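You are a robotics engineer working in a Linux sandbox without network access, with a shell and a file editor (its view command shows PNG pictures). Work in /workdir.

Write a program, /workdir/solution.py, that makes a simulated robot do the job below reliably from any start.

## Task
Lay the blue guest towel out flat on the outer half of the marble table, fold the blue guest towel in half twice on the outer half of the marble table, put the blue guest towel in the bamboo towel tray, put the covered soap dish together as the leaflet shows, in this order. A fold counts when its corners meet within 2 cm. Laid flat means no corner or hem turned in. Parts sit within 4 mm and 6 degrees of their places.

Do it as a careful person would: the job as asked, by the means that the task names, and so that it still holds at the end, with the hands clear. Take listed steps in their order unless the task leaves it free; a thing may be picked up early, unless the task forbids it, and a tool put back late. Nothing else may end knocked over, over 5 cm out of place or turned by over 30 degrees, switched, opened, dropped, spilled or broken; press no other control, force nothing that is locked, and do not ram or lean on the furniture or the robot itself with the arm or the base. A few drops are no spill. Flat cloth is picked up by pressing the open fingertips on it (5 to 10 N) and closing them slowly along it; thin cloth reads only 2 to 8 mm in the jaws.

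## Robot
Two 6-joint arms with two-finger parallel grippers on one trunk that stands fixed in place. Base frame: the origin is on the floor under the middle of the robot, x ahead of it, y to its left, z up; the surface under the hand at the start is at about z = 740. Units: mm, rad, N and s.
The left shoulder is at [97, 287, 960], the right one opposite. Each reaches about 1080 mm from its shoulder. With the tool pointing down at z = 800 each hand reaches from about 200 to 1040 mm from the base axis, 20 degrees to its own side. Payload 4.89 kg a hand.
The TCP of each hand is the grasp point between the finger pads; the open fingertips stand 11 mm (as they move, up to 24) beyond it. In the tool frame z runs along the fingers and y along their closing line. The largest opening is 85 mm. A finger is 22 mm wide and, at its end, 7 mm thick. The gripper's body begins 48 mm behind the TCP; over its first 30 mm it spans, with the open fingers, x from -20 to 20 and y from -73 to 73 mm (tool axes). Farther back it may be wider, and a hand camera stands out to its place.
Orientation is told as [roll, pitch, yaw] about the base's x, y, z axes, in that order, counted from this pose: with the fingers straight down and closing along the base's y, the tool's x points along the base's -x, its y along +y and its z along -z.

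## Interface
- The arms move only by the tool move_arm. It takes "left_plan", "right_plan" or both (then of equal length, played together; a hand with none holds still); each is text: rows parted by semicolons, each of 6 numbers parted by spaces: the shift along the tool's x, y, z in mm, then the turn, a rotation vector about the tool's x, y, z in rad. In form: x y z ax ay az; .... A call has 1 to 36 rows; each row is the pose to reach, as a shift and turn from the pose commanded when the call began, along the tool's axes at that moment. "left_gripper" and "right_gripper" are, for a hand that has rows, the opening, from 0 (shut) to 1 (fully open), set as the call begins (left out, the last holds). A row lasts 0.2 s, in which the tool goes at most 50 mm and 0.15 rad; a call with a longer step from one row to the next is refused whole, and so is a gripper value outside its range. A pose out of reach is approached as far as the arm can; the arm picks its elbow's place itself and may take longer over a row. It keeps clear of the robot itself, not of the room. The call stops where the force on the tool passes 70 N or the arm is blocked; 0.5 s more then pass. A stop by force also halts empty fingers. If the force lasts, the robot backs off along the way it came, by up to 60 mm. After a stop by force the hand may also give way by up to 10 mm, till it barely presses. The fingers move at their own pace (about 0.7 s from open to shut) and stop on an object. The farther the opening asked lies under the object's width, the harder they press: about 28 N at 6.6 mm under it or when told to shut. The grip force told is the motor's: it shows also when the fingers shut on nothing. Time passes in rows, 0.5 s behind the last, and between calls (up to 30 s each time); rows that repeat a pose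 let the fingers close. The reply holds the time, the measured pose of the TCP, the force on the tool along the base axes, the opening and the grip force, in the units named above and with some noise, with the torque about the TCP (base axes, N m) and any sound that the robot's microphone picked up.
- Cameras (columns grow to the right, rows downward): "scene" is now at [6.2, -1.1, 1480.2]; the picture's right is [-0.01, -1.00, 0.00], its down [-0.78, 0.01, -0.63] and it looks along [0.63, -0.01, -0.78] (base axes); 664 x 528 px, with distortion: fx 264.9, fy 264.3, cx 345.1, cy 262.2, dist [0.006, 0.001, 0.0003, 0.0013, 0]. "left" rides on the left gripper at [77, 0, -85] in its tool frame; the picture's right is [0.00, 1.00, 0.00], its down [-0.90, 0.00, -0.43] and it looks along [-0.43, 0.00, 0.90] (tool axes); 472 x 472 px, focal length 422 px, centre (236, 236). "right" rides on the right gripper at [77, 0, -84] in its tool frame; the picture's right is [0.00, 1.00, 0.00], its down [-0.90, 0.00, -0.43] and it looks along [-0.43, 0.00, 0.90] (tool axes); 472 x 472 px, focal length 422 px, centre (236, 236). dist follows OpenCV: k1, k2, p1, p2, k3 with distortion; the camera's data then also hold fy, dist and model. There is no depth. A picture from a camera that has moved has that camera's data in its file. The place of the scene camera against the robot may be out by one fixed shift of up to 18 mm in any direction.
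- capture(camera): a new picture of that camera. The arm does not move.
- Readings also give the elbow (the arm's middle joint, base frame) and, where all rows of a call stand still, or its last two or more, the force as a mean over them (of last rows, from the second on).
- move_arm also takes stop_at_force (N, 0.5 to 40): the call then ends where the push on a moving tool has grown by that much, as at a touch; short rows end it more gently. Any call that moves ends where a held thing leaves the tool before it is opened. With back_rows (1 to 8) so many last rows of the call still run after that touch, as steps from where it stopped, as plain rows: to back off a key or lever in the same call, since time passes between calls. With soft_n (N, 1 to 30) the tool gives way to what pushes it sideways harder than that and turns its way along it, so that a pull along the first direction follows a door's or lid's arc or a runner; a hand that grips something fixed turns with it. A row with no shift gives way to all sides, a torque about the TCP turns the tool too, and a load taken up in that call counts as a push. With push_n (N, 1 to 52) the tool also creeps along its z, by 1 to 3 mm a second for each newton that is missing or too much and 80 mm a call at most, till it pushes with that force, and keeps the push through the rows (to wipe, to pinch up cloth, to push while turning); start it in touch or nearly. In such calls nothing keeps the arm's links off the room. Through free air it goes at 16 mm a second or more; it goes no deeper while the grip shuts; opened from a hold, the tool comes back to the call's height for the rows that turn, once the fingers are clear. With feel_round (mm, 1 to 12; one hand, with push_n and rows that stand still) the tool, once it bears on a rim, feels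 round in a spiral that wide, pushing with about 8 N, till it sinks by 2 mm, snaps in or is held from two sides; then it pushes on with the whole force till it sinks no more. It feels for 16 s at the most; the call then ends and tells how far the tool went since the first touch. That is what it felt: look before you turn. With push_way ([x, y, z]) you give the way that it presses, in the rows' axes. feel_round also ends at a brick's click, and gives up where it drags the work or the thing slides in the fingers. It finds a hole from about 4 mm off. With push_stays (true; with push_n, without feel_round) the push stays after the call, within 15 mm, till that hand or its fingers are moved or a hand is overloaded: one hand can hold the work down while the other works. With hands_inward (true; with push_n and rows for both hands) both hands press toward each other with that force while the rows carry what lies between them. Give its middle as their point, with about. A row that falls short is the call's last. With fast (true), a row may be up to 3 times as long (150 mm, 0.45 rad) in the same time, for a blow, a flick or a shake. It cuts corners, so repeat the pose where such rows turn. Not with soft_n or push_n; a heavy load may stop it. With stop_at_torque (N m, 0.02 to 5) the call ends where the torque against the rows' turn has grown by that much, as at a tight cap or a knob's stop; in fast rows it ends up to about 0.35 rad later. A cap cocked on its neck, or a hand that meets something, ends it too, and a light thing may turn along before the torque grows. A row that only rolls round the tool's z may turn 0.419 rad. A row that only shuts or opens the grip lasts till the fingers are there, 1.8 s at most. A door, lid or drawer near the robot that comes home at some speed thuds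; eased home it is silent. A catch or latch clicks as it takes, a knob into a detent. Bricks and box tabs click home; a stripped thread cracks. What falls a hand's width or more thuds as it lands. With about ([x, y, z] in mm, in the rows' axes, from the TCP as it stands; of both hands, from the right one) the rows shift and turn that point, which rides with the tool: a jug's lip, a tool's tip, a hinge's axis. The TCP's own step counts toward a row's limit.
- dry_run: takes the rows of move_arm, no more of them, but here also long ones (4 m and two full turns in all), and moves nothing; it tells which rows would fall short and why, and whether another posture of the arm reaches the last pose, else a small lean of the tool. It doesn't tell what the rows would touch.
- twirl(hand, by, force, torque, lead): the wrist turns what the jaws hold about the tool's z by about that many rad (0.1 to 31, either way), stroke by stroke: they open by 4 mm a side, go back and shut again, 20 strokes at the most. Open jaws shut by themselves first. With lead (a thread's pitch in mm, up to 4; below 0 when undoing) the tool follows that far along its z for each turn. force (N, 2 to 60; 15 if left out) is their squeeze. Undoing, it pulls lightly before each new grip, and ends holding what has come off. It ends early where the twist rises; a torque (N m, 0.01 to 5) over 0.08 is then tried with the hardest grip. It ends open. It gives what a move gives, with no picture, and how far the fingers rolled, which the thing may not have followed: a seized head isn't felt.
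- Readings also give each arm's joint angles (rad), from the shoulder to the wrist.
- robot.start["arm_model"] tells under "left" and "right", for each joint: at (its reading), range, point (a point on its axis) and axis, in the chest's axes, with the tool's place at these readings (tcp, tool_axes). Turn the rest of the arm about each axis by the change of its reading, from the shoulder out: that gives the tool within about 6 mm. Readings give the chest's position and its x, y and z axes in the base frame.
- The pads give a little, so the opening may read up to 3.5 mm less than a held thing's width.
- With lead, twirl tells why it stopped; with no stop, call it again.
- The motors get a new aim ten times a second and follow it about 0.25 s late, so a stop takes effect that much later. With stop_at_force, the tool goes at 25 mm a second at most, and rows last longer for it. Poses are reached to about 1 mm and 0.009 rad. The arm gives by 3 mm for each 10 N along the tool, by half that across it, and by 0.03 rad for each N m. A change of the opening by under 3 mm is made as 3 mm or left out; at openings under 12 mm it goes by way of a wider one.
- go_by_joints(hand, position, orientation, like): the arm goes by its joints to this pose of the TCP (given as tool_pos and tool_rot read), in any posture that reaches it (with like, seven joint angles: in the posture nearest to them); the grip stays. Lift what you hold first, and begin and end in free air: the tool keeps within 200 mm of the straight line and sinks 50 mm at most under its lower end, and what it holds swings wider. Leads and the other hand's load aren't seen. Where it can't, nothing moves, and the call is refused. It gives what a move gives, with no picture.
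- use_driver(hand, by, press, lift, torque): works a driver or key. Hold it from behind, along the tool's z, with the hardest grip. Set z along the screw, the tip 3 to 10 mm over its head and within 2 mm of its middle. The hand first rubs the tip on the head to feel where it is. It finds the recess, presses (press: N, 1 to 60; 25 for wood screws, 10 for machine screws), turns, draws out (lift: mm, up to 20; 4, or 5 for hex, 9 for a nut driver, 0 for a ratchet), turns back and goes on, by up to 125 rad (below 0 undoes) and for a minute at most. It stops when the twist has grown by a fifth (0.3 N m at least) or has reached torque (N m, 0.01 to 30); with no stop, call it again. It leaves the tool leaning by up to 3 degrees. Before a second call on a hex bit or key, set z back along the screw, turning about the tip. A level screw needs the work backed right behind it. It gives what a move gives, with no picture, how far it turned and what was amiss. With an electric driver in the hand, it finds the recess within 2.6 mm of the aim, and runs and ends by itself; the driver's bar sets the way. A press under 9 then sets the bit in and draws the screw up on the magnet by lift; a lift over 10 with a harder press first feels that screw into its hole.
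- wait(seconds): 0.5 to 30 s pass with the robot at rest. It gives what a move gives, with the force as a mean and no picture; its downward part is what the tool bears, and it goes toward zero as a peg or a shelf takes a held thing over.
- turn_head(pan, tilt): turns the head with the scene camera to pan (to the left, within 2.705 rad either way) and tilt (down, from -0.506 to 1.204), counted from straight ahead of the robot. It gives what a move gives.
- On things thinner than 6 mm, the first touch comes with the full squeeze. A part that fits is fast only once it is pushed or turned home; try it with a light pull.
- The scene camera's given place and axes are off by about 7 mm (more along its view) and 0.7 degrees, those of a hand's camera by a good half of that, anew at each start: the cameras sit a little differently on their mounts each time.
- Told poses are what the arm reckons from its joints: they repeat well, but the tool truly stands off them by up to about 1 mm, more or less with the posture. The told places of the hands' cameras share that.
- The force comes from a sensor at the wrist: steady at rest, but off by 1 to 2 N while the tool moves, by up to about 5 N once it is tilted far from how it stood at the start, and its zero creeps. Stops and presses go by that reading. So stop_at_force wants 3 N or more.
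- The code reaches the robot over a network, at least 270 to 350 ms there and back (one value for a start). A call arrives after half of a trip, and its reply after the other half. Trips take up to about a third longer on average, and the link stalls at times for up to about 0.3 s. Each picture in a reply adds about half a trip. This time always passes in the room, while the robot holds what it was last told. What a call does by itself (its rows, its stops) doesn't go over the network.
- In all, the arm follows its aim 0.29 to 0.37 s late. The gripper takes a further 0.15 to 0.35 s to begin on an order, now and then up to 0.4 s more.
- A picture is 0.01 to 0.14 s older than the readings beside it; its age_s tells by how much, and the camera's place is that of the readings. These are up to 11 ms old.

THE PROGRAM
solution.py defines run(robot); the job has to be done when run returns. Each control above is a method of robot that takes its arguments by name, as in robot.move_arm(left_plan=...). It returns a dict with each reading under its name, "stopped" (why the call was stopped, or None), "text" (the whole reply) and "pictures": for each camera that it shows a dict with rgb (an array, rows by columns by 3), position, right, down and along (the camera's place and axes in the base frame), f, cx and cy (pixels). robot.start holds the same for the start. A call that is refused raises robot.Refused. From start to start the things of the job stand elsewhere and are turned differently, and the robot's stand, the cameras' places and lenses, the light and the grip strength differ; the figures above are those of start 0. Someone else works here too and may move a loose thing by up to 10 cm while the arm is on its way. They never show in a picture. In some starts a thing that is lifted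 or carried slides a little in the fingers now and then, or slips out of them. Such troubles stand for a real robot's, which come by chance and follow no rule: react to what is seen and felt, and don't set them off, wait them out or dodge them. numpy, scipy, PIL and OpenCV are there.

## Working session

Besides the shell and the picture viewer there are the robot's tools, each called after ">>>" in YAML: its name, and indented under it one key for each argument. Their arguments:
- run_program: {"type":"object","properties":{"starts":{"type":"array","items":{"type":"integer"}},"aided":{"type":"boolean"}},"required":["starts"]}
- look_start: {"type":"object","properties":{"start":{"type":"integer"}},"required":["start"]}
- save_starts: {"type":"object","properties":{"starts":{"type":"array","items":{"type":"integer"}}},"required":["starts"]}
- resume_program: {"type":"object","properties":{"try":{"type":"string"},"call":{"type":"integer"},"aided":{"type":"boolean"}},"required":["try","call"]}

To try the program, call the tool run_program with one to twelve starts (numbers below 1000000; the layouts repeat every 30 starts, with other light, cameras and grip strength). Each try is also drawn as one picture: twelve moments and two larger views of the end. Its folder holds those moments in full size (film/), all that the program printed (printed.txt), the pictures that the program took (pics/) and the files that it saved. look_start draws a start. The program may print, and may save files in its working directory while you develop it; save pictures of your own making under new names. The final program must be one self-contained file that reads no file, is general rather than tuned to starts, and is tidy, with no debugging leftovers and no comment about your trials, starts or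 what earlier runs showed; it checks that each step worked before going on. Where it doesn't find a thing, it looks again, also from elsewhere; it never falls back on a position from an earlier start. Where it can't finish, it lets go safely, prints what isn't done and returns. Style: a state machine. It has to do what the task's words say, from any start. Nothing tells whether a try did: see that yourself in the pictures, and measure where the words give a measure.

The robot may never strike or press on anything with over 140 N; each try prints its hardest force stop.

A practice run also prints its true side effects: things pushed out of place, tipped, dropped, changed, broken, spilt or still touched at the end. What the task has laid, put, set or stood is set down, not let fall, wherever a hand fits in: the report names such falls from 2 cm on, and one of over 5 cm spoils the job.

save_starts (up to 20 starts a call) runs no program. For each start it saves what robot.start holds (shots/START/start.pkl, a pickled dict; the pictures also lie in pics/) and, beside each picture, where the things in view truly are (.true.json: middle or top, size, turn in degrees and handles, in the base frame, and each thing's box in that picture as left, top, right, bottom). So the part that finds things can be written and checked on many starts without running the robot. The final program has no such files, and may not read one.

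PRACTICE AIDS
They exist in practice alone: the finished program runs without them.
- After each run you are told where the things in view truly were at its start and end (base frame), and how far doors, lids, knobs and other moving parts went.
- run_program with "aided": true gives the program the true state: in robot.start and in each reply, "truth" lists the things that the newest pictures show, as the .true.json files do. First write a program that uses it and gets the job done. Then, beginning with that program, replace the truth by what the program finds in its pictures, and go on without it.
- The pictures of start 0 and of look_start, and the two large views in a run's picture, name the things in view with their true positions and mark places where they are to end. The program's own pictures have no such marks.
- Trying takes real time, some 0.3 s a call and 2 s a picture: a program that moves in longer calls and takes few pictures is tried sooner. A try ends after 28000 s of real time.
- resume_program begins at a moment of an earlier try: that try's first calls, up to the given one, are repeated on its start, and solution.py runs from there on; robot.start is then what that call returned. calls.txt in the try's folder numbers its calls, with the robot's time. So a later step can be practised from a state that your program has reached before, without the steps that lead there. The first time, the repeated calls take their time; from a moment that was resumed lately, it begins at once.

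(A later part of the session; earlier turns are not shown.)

```bash
cd /workdir; ls; ls src dev runs; wc -l src/*.py; cat dev/build.sh; cat dev/hook.py
```

```text
dev
pics
runs
shots
solution.py
src
start0
dev:
a.png
b.png
base0.py
base1.py
base2.py
build.sh
cam.py
exp3.py
exp4.py
exp5.py
fing.py
fing2.py
fing3.py
fing4.py
hook.py
lib.py
m0.png
m10.png
m20.png
mock.py
mont.py
show.py
t1.py
t2.py
t3.py
t4.py
t5.py
t6.py
t7.py
t8.py
t9.py

runs:
003_start0
004_start0
005_start0
005_start12
005_start14
005_start25
006_start0
006_start1
006_start10
006_start11
006_start2
006_start3
006_start4
006_start5
006_start6
006_start7
006_start8
006_start9
007_start1
007_start10
007_start11
007_start13
007_start19
007_start21
007_start24
007_start25
007_start26
007_start3
007_start4
007_start8
008_start0
008_start10
008_start12
008_start14
008_start21
008_start4
009_start0
009_start10
009_start12
009_start14
009_start21
009_start4
010_start0
010_start10
010_start11
010_start19
010_start21
010_start25

src:
a_geometry.py
b_pictures.py
c_things.py
d_towel.py
e_arms.py
f_job.py
  109 src/a_geometry.py
  290 src/b_pictures.py
   78 src/c_things.py
  139 src/d_towel.py
  168 src/e_arms.py
  590 src/f_job.py
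 1374 total
#!/bin/sh
cd /workdir
if [ "$1" = final ]; then cat src/?_*.py > solution.py; else cat src/?_*.py dev/hook.py $1 > solution.py; fi
python3 -m py_compile solution.py && wc -l solution.py


# ---- development hook (not part of the final program)
import builtins, pickle, time, traceback
_log=open('log.txt','w'); LOG=[]; TRUTH={}
np.set_printoptions(precision=1,suppress=True,linewidth=220)
def say(*a): builtins.print(*a,file=_log,flush=True)
def print(*a): say('!!',*a); builtins.print(*a)
class Spy:
    def __init__(s,robot): s.r=robot; s.start=robot.start; s.last=dict(robot.start); s.state=''; s.n=0; s.job=None
    def __getattr__(s,k): return getattr(s.r,k)
    def move_arm(s,**a):
        o=s.r.move_arm(**a); s.last.update(o); s.n+=1
        hs=[h for h in HANDS if h+'_plan' in a]
        say('  %3d %5.1f'%(s.n,o['t']),'%2d'%(a[hs[0]+'_plan'].count(';')+1),' | '.join('%s %s F%s w%.1f'%(h[0],np.array(o[h+'_tool_pos']),np.round(o[h+'_ft_force']).astype(int),o[h+'_width']) for h in hs),
            ' '.join(k for k in a if not k.startswith(HANDS)),(o['stopped'] or '')[:110])
        return o
    def capture(s,camera):
        o=s.r.capture(camera=camera); s.n+=1
        LOG.append(dict(tag=s.state,cam=camera,pic=o['pictures'][camera],truth=o.get('truth'),width=s.last.get(camera+'_width'),n=s.n,t=s.last['t']))
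        for t in o.get('truth') or []:
            if t['name']=='blue guest towel':
                C=np.array(t['own_corners']).astype(int)
                if TRUTH.get('C')!=C.tolist(): say('      towel',C.tolist(),t['lies_open'])
                TRUTH['C']=C.tolist()
        return o
def _wrap(name):
    f=getattr(Job,name)
    def g(self):
        self.arms.robot.state=name; say(name,'(call %d)'%self.arms.robot.n)
        out=f(self)
        if name=='find_surroundings': say('    front %.0f limit %.0f'%(self.front,self.limit))
        if name=='inspect_towel':
            K,fl=self.cloth.corners(); say('    whole',self.cloth.whole,'area %.3f flaw %.1f'%(self.cloth.area/448/298,fl),np.linalg.norm(K-np.roll(K,-1,0),axis=1) if fl<999 else '',self.tips and [(t.place,round(t.clutter,2)) for t in self.tips.values()])
        if name=='fold_lengthwise' and self.ends: say('    ends',[(e.middle,round(e.width,1)) for e in self.ends.values()])
        if name in('fold_across','stow') and self.cloth: say('    stack %.1f %.1f'%(self.cloth.length,self.cloth.width),self.cloth.whole)
        return ROUTE(self,name,out)
    g.__name__=name; setattr(Job,name,g)
for _n in 'survey find_surroundings make_room return_tray inspect_towel lay_out shake_out fold_lengthwise check_strip fold_across check_stack stow check_tray find_dish fetch_part look_for_part place_part check_part recover finish'.split():
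    if hasattr(Job,_n): _wrap(_n)
_fit=Shape.fit
def _fit2(self,views,start,slack,*a):
    p,q=_fit(self,views,start,slack,*a); import sys
    who=sys._getframe(1).f_code.co_name
    if who in('examine','place_part','check_part','find_dish','slide_tray'):
        nm=[k for k in('TRAY','DISH','GRID','SOAP','COVER') if globals()[k] is self][0]
        say('    fit',nm,self.middle(p),'yaw %.1f tilt %.1f q %.2f'%(np.degrees(heading(p.axes[:,0])),np.degrees(tilt_of(p)),q),'d',to_own(start,self.middle(p))-self.size*UP/2)
        LOG[-1].setdefault('fits',[]).append((nm,tuple(start),tuple(p),q,len(views)))
    return p,q
Shape.fit=_fit2
def ROUTE(job,name,out): return out
def SETUP(job,robot): pass
def run(robot):
    t0=time.time(); spy=Spy(robot); job=Job(spy); SETUP(job,robot)
    try: job.run()
    except Exception: say(traceback.format_exc()); builtins.print(traceback.format_exc()[-600:])
    finally: pickle.dump(LOG,open('log.pkl','wb')); say('wall %.0f'%(time.time()-t0))
```

```bash
cd /workdir; cat src/a_geometry.py src/b_pictures.py
```

```text
"""Lay out, fold and stow the guest towel, then put the covered soap dish together.

The job runs as a state machine (class Job). Every state looks first, acts, and
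leaves it to a fresh look to decide what comes next. All seeing is done with the
two hand cameras, whose mounts are calibrated on the outline of the open fingers.
Lengths are in mm, angles in rad, forces in N, places in the base frame.
"""
from collections import namedtuple

import cv2
import numpy as np
from scipy.ndimage import map_coordinates
from scipy.spatial.transform import Rotation

HANDS = ('left', 'right')
AHEAD, LEFT, UP = np.eye(3)
TABLE_Z = 740.0

Pose = namedtuple('Pose', 'place axes')


class Trouble(Exception):
    """The job cannot be carried on."""


# ---------------------------------------------------------------- geometry

def unit(vector):
    vector = np.asarray(vector, float)
    return vector / max(np.linalg.norm(vector), 1e-9)


def distance(a, b):
    return float(np.linalg.norm(np.asarray(a) - b))


def at(point, z):
    """The point moved to the height z."""
    return np.array([point[0], point[1], z], float)


def wrap(angle, period=2 * np.pi):
    return (angle + period / 2) % period - period / 2


def turn(vector):
    return Rotation.from_rotvec(vector).as_matrix()


def turn_between(a, b):
    """Rotation vector, in the axes a, that leads from a to b."""
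    return Rotation.from_matrix(a.T @ b).as_rotvec()


def heading(vector):
    return float(np.arctan2(vector[1], vector[0]))


def tilt_of(pose):
    return float(np.arccos(np.clip(pose.axes[2, 2], -1, 1)))


def level(point, yaw=0.0):
    """Pose of a thing that stands upright."""
    return Pose(np.asarray(point, float), turn(yaw * UP))


def to_base(pose, points):
    return pose.place + np.asarray(points, float) @ pose.axes.T


def to_own(pose, points):
    return (np.asarray(points, float) - pose.place) @ pose.axes


def compose(outer, inner):
    return Pose(to_base(outer, inner.place), outer.axes @ inner.axes)


def inverse(pose):
    return Pose(-pose.place @ pose.axes, pose.axes.T)


def downward(yaw=0.0, pitch=0.0, roll=0.0):
    """Axes of a tool that points down, turned as the robot tells orientations."""
    return Rotation.from_euler('xyz', [roll, pitch, yaw]).as_matrix() @ np.diag([-1.0, 1.0, -1.0])


def fingertip(opening):
    """How far the fingertips stand beyond the TCP."""
    return float(np.interp(opening, [0, 30, 50, 60, 70, 85], [24, 23.5, 21, 19, 16, 11]))


def prism(length, width, radius, bottom, top, shift=(0, 0)):
    """Vertices of an upright prism with rounded corners."""
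    angles = np.radians(np.arange(7.5, 360, 15))
    ring = np.c_[np.cos(angles), np.sin(angles)]
    ring = np.sign(ring) * [length / 2 - radius, width / 2 - radius] + radius * ring + shift
    return np.vstack([np.c_[ring, np.full(len(ring), z)] for z in (bottom, top)])


def rounded_block(length, width, radius, bottom, top, bevel):
    """Vertices of a prism whose upper and lower edges are rounded as well."""
    layers = []
    for angle in (0, np.pi / 6, np.pi / 3, np.pi / 2):
        inset, rise = bevel * (1 - np.cos(angle)), bevel * (1 - np.sin(angle))
        layers.append(prism(length - 2 * inset, width - 2 * inset, max(radius - inset, 0.1),
                            bottom + rise, top - rise))
    return np.vstack(layers)


# ---------------------------------------------------------------- pictures

CAMERA = Pose(np.array([77.0, 0.0, -84.8]),
              turn(np.radians(-25.5) * LEFT) @ np.array([[0.0, -1, 0], [1, 0, 0], [0, 0, 1]]))
EXACT_MOUNT = Pose(np.zeros(3), np.eye(3))

Calibration = namedtuple('Calibration', 'mount gains share')
UNCALIBRATED = Calibration(EXACT_MOUNT, np.ones(3), 0.0)


def viewpoint(target, away, axes):
    """Pose of a tool with these axes whose camera has the target in the part of the picture clear of the fingers."""
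    sight = axes @ CAMERA.axes @ unit([0, -0.17, 1])
    return Pose(target - away * sight - axes @ CAMERA.place, axes)


def brightness(rgb):
    return rgb.mean(-1)


def darkness(rgb):
    return -rgb.mean(-1)


def blueness(rgb):
    red, green, blue = np.moveaxis(rgb, -1, 0)
    return 200 * (0.5 * (green + blue) - red) / (brightness(rgb) + 40)


def lilacness(rgb):
    red, green, blue = np.moveaxis(rgb, -1, 0)
    return 200 * np.maximum(np.minimum(0.5 * (red + blue), 1.25 * red) - green, 0) / (brightness(rgb) + 40)


def woodiness(rgb):
    red, _, blue = np.moveaxis(rgb, -1, 0)
    return 200 * np.maximum(red - blue, 0) / (brightness(rgb) + 40)


class View:
    """A hand camera's picture, with its colours and the camera's place corrected."""

    def __init__(self, picture, calibration=UNCALIBRATED, opening=85.0):
        axes = np.array([picture[key] for key in ('right', 'down', 'along')], float).T
        told = Pose(np.array(picture['position'], float), Rotation.from_matrix(axes).as_matrix())
        self.tool = compose(told, inverse(CAMERA))
        self.camera = compose(told, calibration.mount)
        self.focal = picture['f']
        self.centre = np.array([picture['cx'], picture['cy']]) - 0.5
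        balanced = np.minimum(picture['rgb'] * calibration.gains, 255).astype(np.float32)
        self.rgb = cv2.GaussianBlur(balanced, (0, 0), 0.7)
        self.channels = {}
        self.free = np.zeros(self.rgb.shape[:2], np.uint8)
        self.free[2:-2, 2:-2] = 1
        for side in (-1, 1):
            self.hide(self.tool, prism(25, 10, 1, -48, fingertip(opening) + 1.5, (0, side * (opening / 2 + 3.2))))
            self.hide(self.tool, prism(26, 30, 1, -48, fingertip(opening) - 10, (0, side * (opening / 2 + 18))))

    def hide(self, pose, vertices):
        """Mark the pixels that a convex body covers as not to be used."""
        pixels = np.rint(self.project(to_base(pose, vertices))).astype(np.int32)
        cv2.fillConvexPoly(self.free, cv2.convexHull(pixels), 0)

    def project(self, points):
        own = to_own(self.camera, points)
        return self.centre + self.focal * own[..., :2] / np.maximum(own[..., 2:], 1.0)

    def locate(self, pixels, z):
        """Where the rays through the pixels meet the height z."""
        pixels = (np.asarray(pixels, float) - self.centre) / self.focal
        rays = np.concatenate([pixels, np.ones_like(pixels[..., :1])], -1) @ self.camera.axes.T
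        return self.camera.place + rays * (z - self.camera.place[2]) / rays[..., 2:]

    def sees(self, pixels):
        return map_coordinates(self.free, np.moveaxis(pixels[..., ::-1], -1, 0), order=0) > 0

    def sample(self, channel, pixels):
        if channel not in self.channels:
            self.channels[channel] = channel(self.rgb)
        return map_coordinates(self.channels[channel], np.moveaxis(pixels[..., ::-1], -1, 0),
                               order=1, mode='nearest')

    def find_edges(self, channel, pixels, normals, reach, either_way=False):
        """Offsets along the normals to where the channel drops most, and the size of that drop."""
        steps = np.arange(-reach - 1.5, reach + 1.6, 0.5)
        profile = self.sample(channel, pixels[:, None] + normals[:, None] * steps[:, None])
        drop, steps = profile[:, :-4] - profile[:, 4:], steps[2:-2]
        if either_way:
            drop = abs(drop)
        best = 1 + (drop * np.exp(-0.5 * (steps / reach) ** 2))[:, 1:-1].argmax(1)
        before, peak, after = (drop[np.arange(len(drop)), best + k] for k in (-1, 0, 1))
        shift = np.clip((before - after) / np.minimum(2 * (before - 2 * peak + after), -1e-6), -1, 1)
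        return steps[best] + 0.5 * shift, peak


class Chart:
    """The pictures of a level plane, put together as seen from straight above."""

    def __init__(self, views, middle, size, z, cell=2.0):
        self.cell = cell
        self.corner = at(np.asarray(middle[:2]) - np.asarray(size) / 2, z)
        counts = (np.asarray(size) / cell).astype(int) + 1
        self.points = self.place(np.moveaxis(np.indices(counts), 0, -1))
        self.rgb = np.zeros(self.points.shape, np.float32)
        nearest = np.full(counts, np.inf)
        for view in views:
            pixels = view.project(self.points).astype(np.float32)
            away = np.linalg.norm(self.points - view.camera.place, axis=-1)
            use = (cv2.remap(view.free, pixels, None, cv2.INTER_NEAREST) > 0) & (away < nearest)
            self.rgb[use] = cv2.remap(view.rgb, pixels, None, cv2.INTER_LINEAR)[use]
            nearest[use] = away[use]
        self.seen = np.isfinite(nearest)

    def place(self, cells):
        cells = np.asarray(cells, float) * self.cell
        return self.corner + np.concatenate([cells, np.zeros_like(cells[..., :1])], -1)

    def read(self, layer, points):
        cells = (np.asarray(points)[..., :2] - self.corner[:2]) / self.cell
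        return map_coordinates(layer.astype(np.float32), np.moveaxis(cells, -1, 0), order=1)

    def blobs(self, mask, least, most=np.inf, bridge=0.0, speck=4.0):
        """Masks of the connected patches with an area in the given range, largest first."""
        mask = (mask & self.seen).astype(np.uint8)
        for operation, span in ((cv2.MORPH_OPEN, speck), (cv2.MORPH_CLOSE, bridge)):
            width = 2 * int(span / self.cell / 2) + 1
            mask = cv2.morphologyEx(mask, operation, cv2.getStructuringElement(cv2.MORPH_ELLIPSE, (width, width)))
        _, labels, stats, _ = cv2.connectedComponentsWithStats(mask)
        areas = stats[:, cv2.CC_STAT_AREA] * self.cell ** 2
        return [labels == k for k in np.argsort(-areas) if k and least <= areas[k] <= most]

    def rectangles(self, channel, size, contrast, count=1, yaws=np.radians(np.arange(0, 180, 7.5))):
        """Poses of the rectangles of this size whose four sides stand out best in a channel."""
        inner = cv2.erode(self.seen.astype(np.uint8), np.ones((5, 5)))
        slopes = [slope * inner for slope in np.gradient(cv2.GaussianBlur(channel(self.rgb), (0, 0), 1.0))]
        slopes = [cv2.GaussianBlur(slope / (np.hypot(*slopes) + contrast / 4), (0, 0), 0.8) for slope in slopes]
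        rows, columns = self.seen.shape
        border = int(max(size[:2]) / self.cell)
        slopes = np.pad(np.array(slopes, np.float32), ((0, 0), (border, border), (border, border)))
        best, best_yaw = np.zeros((rows, columns), np.float32), np.zeros((rows, columns))
        for yaw in yaws:
            axes, sides = turn(yaw * UP)[:2, :2].T, []
            for axis in (0, 1):
                outward = np.tensordot(axes[axis].astype(np.float32), slopes, 1)
                line = np.outer(np.linspace(-0.38, 0.38, 10), axes[1 - axis] * size[1 - axis])
                for sign in (-1, 1):
                    cells = border + np.rint((line + sign * axes[axis] * size[axis] / 2) / self.cell).astype(int)
                    sides.append(-sign / len(line) * sum(outward[i:i + rows, j:j + columns] for i, j in cells))
            score = 0.6 * np.mean(sides, 0) + 0.4 * np.min(sides, 0)
            best_yaw[score > best] = yaw
            best = np.maximum(best, score)
        found = []
        while len(found) < count and best.max() > 0.15:
            cell = np.unravel_index(best.argmax(), best.shape)
            found.append(level(self.points[cell], best_yaw[cell]))
            best[np.linalg.norm(self.points - self.points[cell], axis=-1) < 0.8 * size[1]] = 0
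        return found

    def box(self, mask):
        """Pose, length and width of the smallest rectangle round a patch."""
        middle, sides, angle = cv2.minAreaRect(self.points[mask][:, :2].astype(np.float32))
        yaw = np.radians(angle + (90 if sides[1] > sides[0] else 0))
        return level(at(middle, self.corner[2]), yaw), max(sides), min(sides)


def settle(pose, start, slack, pivot, terms, scale):
    """Robust least squares step that brings a body's points onto edges found in pictures.

    Each term holds a function from the pose to pixels, the edge pixels, their normals and
    weights. slack is how far the pose is expected to lie from start, along and about its own axes.
    """
    def moved(step):
        axes = pose.axes @ turn(step[3:])
        return Pose(to_base(pose, pivot + step[:3]) - axes @ pivot, axes)

    def misses(trial):
        return np.concatenate([((draw(trial) - edges) * normals).sum(1) for draw, edges, normals, _ in terms])

    weights = np.concatenate([term[3] for term in terms])
    stiffness = 1 / np.square(slack)
    now = misses(pose)
    slopes = np.array([(misses(moved(step)) - now) / step.sum() for step in np.diag([0.1] * 3 + [0.001] * 3)]).T
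    drift = np.r_[to_own(start, to_base(pose, pivot)) - pivot, turn_between(start.axes, pose.axes)]
    step = np.zeros(6)
    for _ in range(6):
        trusted = slopes.T * weights / (1 + ((now + slopes @ step) / scale) ** 2)
        step = -np.linalg.solve(trusted @ slopes + np.diag(stiffness), trusted @ now + stiffness * drift)
    return moved(step), abs(now + slopes @ step)


def finger_outline():
    """Points on the outline of the open fingers and a point inside for each, in the camera's axes."""
    points, ahead, inside = [], [], []
    for side in (-1, 1):
        for start, end, count in (((10.2, 44.1, 8.85), (10.2, 47.4, 8.85), 8),
                                  ((4, 42.6, 11.36), (-5, 42.6, 11.36), 12),
                                  ((-11, 42.6, 3), (-11, 42.6, -18), 24),
                                  ((11, 48.95, 4), (11, 48.95, 1), 5)):
            line = np.linspace(start, end, count) * [1, side, 1]
            points.append(line)
            ahead.append(line + unit(line[-1] - line[0]))
            inside.append(np.tile([0, 46 * side, -5], (count, 1)))
    return [to_own(CAMERA, np.vstack(group)) for group in (points, ahead, inside)]


def calibrate(picture):
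    """A hand camera's mount error and white balance, both taken from its open grey fingers."""
    view = View(picture)
    points, ahead, inside = finger_outline()

    def draw(mount, own=points):
        own = to_own(mount, own)
        return view.centre + view.focal * own[..., :2] / own[..., 2:]

    pixels = draw(EXACT_MOUNT)
    normals = (draw(EXACT_MOUNT, ahead) - pixels)[:, ::-1] * [1, -1]
    normals *= np.sign(((pixels - draw(EXACT_MOUNT, inside)) * normals).sum(1))[:, None]
    normals /= np.linalg.norm(normals, axis=1)[:, None]

    shifts = np.mgrid[-7:7.1:0.5, -7:7.1:0.5, -14:14.1:1.0].reshape(3, -1).T
    trials = draw(EXACT_MOUNT, points[::3] - shifts[:, None])
    within, without = (view.sample(brightness, trials + side * 2 * normals[::3]) for side in (-1, 1))
    score = np.clip(np.log((without + 20) / (within + 20)), -0.5, 0.8).sum(1)
    mount = Pose(shifts[score.argmax()], np.eye(3))
    for reach in (4, 3, 2):
        pixels = draw(mount)
        offsets, strength = view.find_edges(darkness, pixels, normals, reach)
        usable = (strength > 10) & (pixels < len(view.rgb) - 3).all(1) & (pixels > 2).all(1)
        term = (draw, pixels + normals * offsets[:, None], normals, 4.0 * usable)
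        mount, miss = settle(mount, EXACT_MOUNT, [2.1, 2.1, 4.5, 0.005, 0.005, 0.005], np.zeros(3), [term], reach / 4)
    pads = to_own(CAMERA, [(x, y, z) for x in range(-6, 7) for y in (-42.6, 42.6) for z in range(-15, 4)])
    columns, rows = np.clip(np.rint(draw(mount, pads)).astype(int), 0, len(view.rgb) - 1).T
    grey = np.median(view.rgb[rows, columns], 0) + 1
    return Calibration(mount, grey.max() / grey, float(np.mean(usable & (miss < 0.4))))


class Shape:
    """A rigid thing, as convex pieces that each stand out in one colour channel."""

    def __init__(self, size, *pieces):
        self.size = np.array(size, float)
        self.pieces = pieces
        self.vertices = np.vstack([piece[0] for piece in pieces])

    def middle(self, pose):
        return to_base(pose, self.size * UP / 2)

    def outline(self, view, pose, spacing=3.0):
        """For each piece: points of its outline in the thing's axes, their pixels and outward normals."""
        for vertices, channel, contrast in self.pieces:
            pixels = view.project(to_base(pose, vertices))
            ring = cv2.convexHull(pixels.astype(np.float32), returnPoints=False)[:, 0]
            ring = np.r_[ring, ring[0]]
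            sides = np.diff(pixels[ring], axis=0)
            lengths = np.linalg.norm(sides, axis=1) + 1e-9
            run = np.r_[0, np.cumsum(lengths)]
            stations = np.linspace(0, run[-1], int(np.clip(run[-1] / spacing, 12, 200)), endpoint=False)
            side = np.searchsorted(run, stations, 'right') - 1
            points = np.array([np.interp(stations, run, column) for column in vertices[ring].T]).T
            normals = sides[side, ::-1] * [1, -1] / lengths[side, None]
            yield points, view.project(to_base(pose, points)), normals, channel, contrast

    def fit(self, views, start, slack, reaches=(6, 4, 2, 1.5)):
        """The pose near start that fits the pictures best, and the share of the outline found there.

        The outline is sought within each of the reaches (mm) in turn.
        """
        pose = start
        for reach in reaches:
            terms, sharp, owners, visible = [], [], [], []
            for index, view in enumerate(views):
                zoom = view.focal / distance(view.camera.place, pose.place)
                for points, pixels, normals, channel, contrast in self.outline(view, pose):
                    offsets, strength = view.find_edges(channel, pixels, normals, max(reach * zoom, 2.0), contrast < 0)
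                    edges = pixels + normals * offsets[:, None]
                    seen = view.sees(edges + 2 * normals) & view.sees(edges - 2 * normals)
                    weights = seen * np.clip(strength / abs(contrast) - 0.5, 0, 1)
                    terms.append((lambda trial, view=view, points=points: view.project(to_base(trial, points)),
                                  edges, normals, weights))
                    sharp.append(weights > 0.3)
                    visible.append(seen)
                    owners.append(np.full(len(points), index))
            pose, miss = settle(pose, start, slack, self.size * UP / 2, terms, max(reach * zoom / 3, 0.8))
        found = np.concatenate(sharp) & (miss < 1.5)
        owners, visible = np.concatenate(owners), np.concatenate(visible)
        shares = [found[owners == k].sum() / max(visible[owners == k].sum(), 0.4 * np.sum(owners == k))
                  for k in range(len(views))]
        return pose, float(min(shares))
```

```bash
cd /workdir; cat src/c_things.py src/d_towel.py
```

```text
# ---------------------------------------------------------------- rigid things

BOARD_TOP = TABLE_Z + 8
TRAY_FLOOR = TABLE_Z + 6

STANDING = (10, 10, 0.1, 0.001, 0.001, 0.1)
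LYING = (10, 10, 5, 0.15, 0.15, 0.2)

TRAY = Shape((300, 220, 26), (prism(300, 220, 15, 0, 26), woodiness, 15))
BOARD = Shape((340, 190, 8), (prism(340, 190, 12, 0, 8), darkness, 8))
DISH = Shape((130, 86, 20), (np.vstack([prism(130.2, 86, 14, 0, 5.7), prism(111, 67, 7, 6, 19.5)]), brightness, 8))
GRID = Shape((100, 56, 22), *[(prism(99.6, 8.1, 0.5, 14.5, 22, (0, side)), woodiness, 15)
                              for side in (-24, -8, 8, 24)])
SOAP = Shape((46, 34, 22), (rounded_block(46, 34, 5.8, 0, 22, 4.6), lilacness, 15))
KNOB = Shape((22, 22, 78), (rounded_block(22, 22, 11, 68, 78, 2), blueness, 25))
COVER = Shape((123, 79, 78), KNOB.pieces[0], (rounded_block(122.7, 79.6, 13.4, 0, 53.5, 4.8), brightness, -5))


def find_front_edge(views):
    """x of the table's front edge, where the picture turns from dark floor to bright marble."""
    middle = np.mean([view.tool.place for view in views], 0)
    chart = Chart(views, middle, (900, 900), TABLE_Z)
    light = np.log(brightness(chart.rgb) + 20)
    rise = np.where(chart.seen[4:] & chart.seen[:-4], np.clip(light[4:] - light[:-4], -0.8, 0.8), 0)
    score = cv2.GaussianBlur(rise.sum(1) * chart.cell, (1, 5), 0).ravel()
    if score.max() < 120:
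        return None
    return float(chart.points[np.argmax(score > 0.6 * score.max()) + 4, 0, 0])


def table_chart(views, front, middle_y, width, z, cell=2.0):
    """Chart of the table's outer half, leaving out the floor that shows before its edge."""
    chart = Chart(views, (front + 200, middle_y), (460, width), z, cell)
    camera = views[0].camera.place
    hidden_by_edge = camera[0] + (front - camera[0]) * (camera[2] - z) / (camera[2] - TABLE_Z)
    chart.seen &= chart.points[..., 0] > hidden_by_edge + 3
    return chart


def find_tray(views, front):
    chart = table_chart(views, front, views[0].tool.place[1], 1100, TABLE_Z + 22, 4.0)
    for guess in chart.rectangles(woodiness, TRAY.size, 40, 2, np.radians(np.arange(50, 131, 4))):
        start = Pose(at(guess.place, TABLE_Z), guess.axes)
        pose, share = TRAY.fit(views, start, STANDING, (15, 8, 4, 2))
        if share > 0.6:
            return pose
    return None


def find_board(views, front):
    chart = table_chart(views, front, views[0].tool.place[1], 900, BOARD_TOP, 3.0)
    for guess in chart.rectangles(darkness, BOARD.size, 20, 3, np.radians(np.arange(-20, 21, 2.5))):
        start = Pose(at(guess.place, TABLE_Z), guess.axes)
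        pose, share = BOARD.fit(views, start, STANDING, (8, 4, 2))
        if share > 0.35:
            return pose
    return None


def fit_any_yaw(shape, views, start):
    trials = [Pose(start.place, turn(yaw * UP) @ start.axes) for yaw in np.radians(np.arange(0, 180, 10))]
    return max((shape.fit(views, trial, LYING, (7, 4, 2)) for trial in trials), key=lambda fit: fit[1])


def spot(shape, views, front, board):
    """Rough poses of the things of one shape on and about the board, the clearest first."""
    mark, channel, height, contrast = {DISH: (DISH, brightness, 5, 15), GRID: (GRID, woodiness, 16, 40),
                                       SOAP: (SOAP, lilacness, 14, 25), COVER: (KNOB, blueness, 72, 40)}[shape]
    chart = table_chart(views, front, board.place[1], 560, BOARD_TOP + height)
    found = []
    for guess in chart.rectangles(channel, mark.size, contrast, 4):
        start = Pose(at(guess.place, BOARD_TOP), guess.axes)
        pose, share = mark.fit(views, start, (10, 10, 2, 0.03, 0.03, 0.2))
        if share > 0.5:
            found.append(fit_any_yaw(shape, views, pose) if shape is COVER else (pose, share))
    return [pose for pose, share in sorted(found, key=lambda fit: -fit[1]) if share > 0.4]


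# ---------------------------------------------------------------- the towel

TOWEL_LENGTH, TOWEL_WIDTH = 448.0, 298.0
LAYER = 6.5

End = namedtuple('End', 'middle width')
Tip = namedtuple('Tip', 'place inward clutter')


class Cloth:
    """The towel's outline in a chart."""

    def __init__(self, chart, mask):
        self.chart = chart
        contour = max(cv2.findContours(mask.astype(np.uint8), cv2.RETR_EXTERNAL, cv2.CHAIN_APPROX_NONE)[0], key=len)
        self.mask = cv2.drawContours(np.zeros(mask.shape, np.uint8), [contour], -1, 1, cv2.FILLED) > 0
        cells = contour[:, 0, ::-1]
        in_view = cv2.erode(chart.seen.astype(np.uint8), np.ones((7, 7)), borderValue=0)[tuple(cells.T)] > 0
        self.whole = bool(in_view.all())
        self.outline = chart.place(cells[in_view])
        self.middle = chart.points[self.mask].mean(0)
        self.area = self.mask.sum() * chart.cell ** 2
        self.box, self.length, self.width = chart.box(self.mask)

    def around(self, point, radius):
        """Share of the disc round a point that the cloth covers, and the way to that cloth's middle."""
        offsets = np.mgrid[-radius:radius:25j, -radius:radius:25j, 0:1].reshape(3, -1).T
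        offsets = offsets[np.linalg.norm(offsets, axis=1) <= radius]
        covered = self.chart.read(self.mask, point + offsets)
        return covered.mean(), unit(covered @ offsets)

    def tips(self):
        """The points that stick out of the outline; a free, smooth corner has little clutter."""
        hull = cv2.convexHull(self.outline[:, :2].astype(np.float32), returnPoints=False)[:, 0]
        sharpness = [(self.around(point, 22)[0] + self.around(point, 45)[0], k) for k, point in
                     enumerate(self.outline[hull])]
        tips = []
        for score, k in sorted(sharpness):
            point = self.outline[hull[k]]
            if score < 0.8 and all(distance(point, tip.place) > 60 for tip in tips):
                crowding = np.mean([self.around(point, radius)[0] for radius in (45, 90)])
                tips.append(Tip(point, self.around(point, 45)[1], crowding + self.wrinkles(point)))
        return tips

    def wrinkles(self, point):
        """How uneven the cloth's shading is near a point."""
        inner = cv2.erode(self.mask.astype(np.uint8), np.ones((7, 7))) > 0
        inner &= np.linalg.norm(self.chart.points - point, axis=-1) < 65
        slope = np.hypot(*np.gradient(np.log(brightness(self.chart.rgb) + 10), self.chart.cell))
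        return float(min(4 * slope[inner].mean(), 0.12)) if inner.any() else 0.12

    def lengthwise(self):
        """The direction of the long side, pointing to the left."""
        return self.box.axes[:, 0] * np.sign(self.box.axes[1, 0] or 1)

    def end(self, outward):
        """The middle of the edge that faces outward and the cloth's width near it, or None if not in view."""
        across = np.cross(UP, outward)
        ahead, aside = self.outline @ outward, self.outline @ across
        depth = ahead.max() - ahead
        flanks = aside[(depth > 30) & (depth < 90)]
        if len(flanks) < 20 or np.ptp(flanks) < 80:
            return None
        split = (flanks.min() + flanks.max()) / 2
        low, high = np.median(flanks[flanks < split]), np.median(flanks[flanks > split])
        edge = ahead[(depth < 60) & (abs(aside - (low + high) / 2) < 0.35 * (high - low))]
        if len(edge) < 20:
            return None
        return End(at(edge.mean() * outward + (low + high) / 2 * across, TABLE_Z), float(high - low))

    def corner(self, first, second, near):
        """Where the two straight edges next to a corner meet, and how much of its tip is missing.

        first and second are roughly the edges' outward normals; near is roughly the corner.
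        """
        nearby = self.outline[np.linalg.norm((self.outline - near)[:, :2], axis=1) < 110]
        if len(nearby) < 20:
            return None, np.inf
        tip = nearby[np.argmax(nearby @ (first + second))]
        lines = []
        for normal, along in ((first, second), (second, first)):
            back, inset = (tip - nearby) @ along, (tip - nearby) @ normal
            edge = (back > 12) & (back < 70) & (inset < back)
            if edge.sum() < 8:
                return None, np.inf
            lines.append(np.polyfit(back[edge], inset[edge], 1))
        (slope_a, inset_a), (slope_b, inset_b) = lines
        insets = np.linalg.solve([[1, -slope_a], [-slope_b, 1]], [inset_a, inset_b])
        point = tip - insets[0] * first - insets[1] * second
        return point, distance(point, tip) + 30 * abs(slope_a + slope_b)

    def corners(self):
        """The four corners in turn, the first two on one short side, and the worst flaw among them."""
        along, across = self.box.axes[:, 0], self.box.axes[:, 1]
        found = [self.corner(a * along, b * across, to_base(self.box, (a * self.length / 2, b * self.width / 2, 0)))
                 for a, b in ((1, 1), (1, -1), (-1, -1), (-1, 1))]
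        return [point for point, _ in found], max(flaw for _, flaw in found)

    def lies_flat(self):
        corners, flaw = self.corners()
        if not self.whole or flaw > 14:
            return False
        sides = np.linalg.norm(corners - np.roll(corners, -1, 0), axis=1)
        return bool((sides > np.tile([TOWEL_WIDTH - 14, TOWEL_LENGTH - 18], 2)).all()
                    and self.area > 0.95 * TOWEL_LENGTH * TOWEL_WIDTH)


def find_cloth(views, middle, z, size=(560, 760), cell=1.5):
    chart = Chart(views, middle, size, z, cell)
    blue = blueness(chart.rgb)
    patches = chart.blobs(blue > 45, 4000, speck=3)
    if not patches:
        return None
    return Cloth(chart, chart.blobs(blue > 0.45 * np.median(blue[patches[0]]), 4000, speck=3)[0])


def find_tips(views, middle):
    """Tips of the towel's outline; those that two cameras show are placed where their rays meet."""
    sightings = []
    for view in views:
        cloth = find_cloth([view], middle, TABLE_Z + LAYER)
        sightings += [(tip, view) for tip in (cloth.tips() if cloth else [])]
    tips = []
    for tip, view in sorted(sightings, key=lambda entry: distance(entry[0].place, entry[1].camera.place)):
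        if any(distance(tip.place[:2], known.place[:2]) < 55 for known in tips):
            continue
        ray = view.camera.place - tip.place
        for twin, other in sightings:
            if other is not view and distance(twin.place, tip.place) < 55:
                rays = np.c_[ray, twin.place - other.camera.place]
                shares = np.linalg.lstsq(rays, twin.place - tip.place, rcond=None)[0]
                if distance(rays @ shares, twin.place - tip.place) < 10:
                    rise = np.clip(shares[0] * ray[2], 0, 40)
                    tip = Tip(tip.place + ray * rise / ray[2], tip.inward, (tip.clutter + twin.clutter) / 2)
                break
        tips.append(tip)
    return sorted(tips, key=lambda tip: tip.clutter)
```

```bash
cd /workdir; cat src/e_arms.py
```

```text
# ---------------------------------------------------------------- the arms

OPEN = 85.0
SIDE = {'left': 1, 'right': -1}
PAN_AXIS = {'left': np.array([60.0, 420.0, 960.0]), 'right': np.array([60.0, -420.0, 960.0])}

Leg = namedtuple('Leg', 'poses step', defaults=[45.0])


class Interrupted(Exception):
    """A motion ended before its goal."""


def shifted(pose, shift):
    return Pose(pose.place + shift, pose.axes)


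def lean(axes, way, angle):
    """The tool's axes with the wrist leaned toward a level direction."""
    return turn(angle * np.cross(UP, way)) @ axes


def reaching(hand, tips, axes, opening=0.0):
    """Pose with the fingertips at a point and the wrist leaned toward the shoulder as far as the reach demands."""
    out = tips - PAN_AXIS[hand]
    radius = np.sqrt(max(out[:2] @ out[:2] - 134.0 ** 2, 1.0))
    length = 242 + fingertip(opening)
    angles = np.arange(0, 1.15, 0.01)
    sines, cosines = np.sin(angles), np.cos(angles)
    near = np.hypot(radius - length * sines - 100 * cosines, out[2] + length * cosines - 100 * sines) < 790
    axes = lean(axes, -unit(at(out, 0)), angles[near.argmax()] if near.any() else angles[-1])
    return Pose(tips - axes[:, 2] * fingertip(opening), axes)


def closing_along(way, near):
    """Axes of a downward tool that closes along a level direction, with its yaw near the given one."""
    return downward(near + wrap(heading(way) - np.pi / 2 - near, np.pi))


class Arms:
    """Moves the hands by poses in the base frame and takes their cameras' pictures."""

    def __init__(self, robot):
        self.robot = robot
        self.readings = dict(robot.start)
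        self.aim = {hand: self.tool(hand) for hand in HANDS}
        self.calibration = {hand: UNCALIBRATED for hand in HANDS}

    def tool(self, hand):
        roll, pitch, yaw = self.readings[hand + '_tool_rot']
        return Pose(np.array(self.readings[hand + '_tool_pos'], float), downward(yaw, pitch, roll))

    def opening(self, hand):
        return self.readings[hand + '_width']

    def fingertips(self, hand):
        return to_base(self.tool(hand), UP * fingertip(self.opening(hand)))

    def support(self, hand):
        """The force with which the hand bears on what is under it."""
        return self.readings[hand + '_ft_force'][2]

    def look(self, hand):
        """A picture from the hand at rest. It also tells the tool's pose better than the readings do."""
        picture = self.robot.capture(camera=hand)['pictures'][hand]
        if self.opening(hand) > OPEN - 1 and self.calibration[hand].share < 0.95:
            self.calibration[hand] = max(self.calibration[hand], calibrate(picture), key=lambda found: found.share)
        view = View(picture, self.calibration[hand], self.opening(hand))
        self.aim[hand] = view.tool
        return view

    def look_from(self, poses):
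        """Pictures from the given poses, with the fingers open."""
        self.move(Leg(poses), grip={hand: OPEN for hand in poses}, hold=1)
        for _ in range(2):
            if min(self.opening(hand) for hand in poses) < OPEN - 1:
                self.stay(poses, 2)
        return [self.look(hand) for hand in poses]

    def play(self, paths, grip=None, **options):
        """One call of the robot. Returns why it ended early, if it did."""
        for hand, path in paths.items():
            aim = self.aim[hand]
            rows = [np.r_[to_own(aim, pose.place), turn_between(aim.axes, pose.axes)] for pose in path]
            options[hand + '_plan'] = '; '.join(' '.join('%.4f' % value for value in row) for row in rows)
        for hand, opening in (grip or {}).items():
            options[hand + '_gripper'] = opening / OPEN
        reply = self.robot.move_arm(**options)
        self.readings.update(reply)
        stop, pushing = reply['stopped'], 'push_n' in options
        for hand, path in paths.items():
            tool = self.tool(hand)
            if distance(tool.place, path[-1].place) > 10 or distance(turn_between(tool.axes, path[-1].axes), 0) > 0.1:
                stop = stop or (None if pushing else 'the %s hand fell short' % hand)
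        for hand, path in paths.items():
            self.aim[hand] = self.tool(hand) if stop or pushing else path[-1]
        return stop

    def stay(self, hands, rows=1, opening=None, **options):
        grip = None if opening is None else {hand: opening for hand in hands}
        return self.play({hand: [self.aim[hand]] * rows for hand in hands}, grip, **options)

    def rows(self, legs):
        """The legs cut into rows short enough for the robot."""
        now = {hand: self.aim[hand] for leg in legs for hand in leg.poses}
        paths = {hand: [] for hand in now}
        for leg in legs:
            goal = {**now, **leg.poses}
            shifts = {hand: goal[hand].place - now[hand].place for hand in now}
            turns = {hand: turn_between(now[hand].axes, goal[hand].axes) for hand in now}
            count = 1 + int(max(max(distance(shifts[hand], 0) / leg.step, distance(turns[hand], 0) / 0.14)
                                for hand in now) - 1e-3)
            for hand, (place, axes) in now.items():
                paths[hand] += [Pose(place + share * shifts[hand], axes @ turn(share * turns[hand]))
                                for share in np.arange(1, count + 1) / count]
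            now = goal
        return paths

    def move(self, *legs, grip=None, hold=0):
        paths = {hand: path + path[-1:] * hold for hand, path in self.rows(legs).items()}
        for first in range(0, max(map(len, paths.values())), 36):
            stop = self.play({hand: path[first:first + 36] for hand, path in paths.items()}, grip)
            if stop:
                raise Interrupted(stop)

    def feel(self, leg, force):
        """Move till the force grows by so much. Returns whether it did."""
        return bool(self.play({hand: path[:36] for hand, path in self.rows([leg]).items()}, stop_at_force=force))

    def rise(self, hands, z):
        """Lift the hands that are lower than z straight up to it."""
        poses = {hand: shifted(self.aim[hand], UP * (z - self.aim[hand].place[2]))
                 for hand in hands if self.aim[hand].place[2] < z - 1}
        if poses:
            self.move(Leg(poses))

    def pinch(self, poses, opening):
        """Press the open fingertips on cloth and shut them along it. Returns whether all hands hold some."""
        above = {hand: shifted(pose, 60 * UP) for hand, pose in poses.items()}
        self.move(Leg(above), Leg(poses, 30), grip={hand: opening for hand in poses})
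        for _ in range(4):
            self.stay(poses, 3, push_n=7)
            if min(self.support(hand) for hand in poses) > 3:
                break
        self.stay(poses, 2, opening=0, push_n=7)
        if min(self.opening(hand) for hand in poses) > 1.2:
            return True
        self.release(poses, opening)
        return False

    def release(self, hands, opening, back=45.0):
        """Open the fingers and draw them back along their length."""
        self.stay(hands, opening=opening)
        self.move(Leg({hand: shifted(self.aim[hand], -back * self.aim[hand].axes[:, 2]) for hand in hands}, 15))


def dragging(ends, axes, way, length, run, floor, last, step):
    """Legs that lay hanging cloth down: its hem is drawn along the floor for run, then the rest is paid out.

    ends and axes give each hand's last fingertip place and orientation, last its height over the floor.
    """
    stations = ((-run, length + 40, 45), (-run, length + 12, 30), (15 - run, length - 15, 15),
                (0.2 * length, length - 30, step), (0.55 * length, 0.68 * length, step),
                (0.85 * length, 0.33 * length, step), (length - 8, last + 16, step), (length, last, 10))
    return [Leg({hand: reaching(hand, at(end + way * (along - length), floor + max(height, last)), axes[hand])
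                 for hand, end in ends.items()}, pace) for along, height, pace in stations]
```

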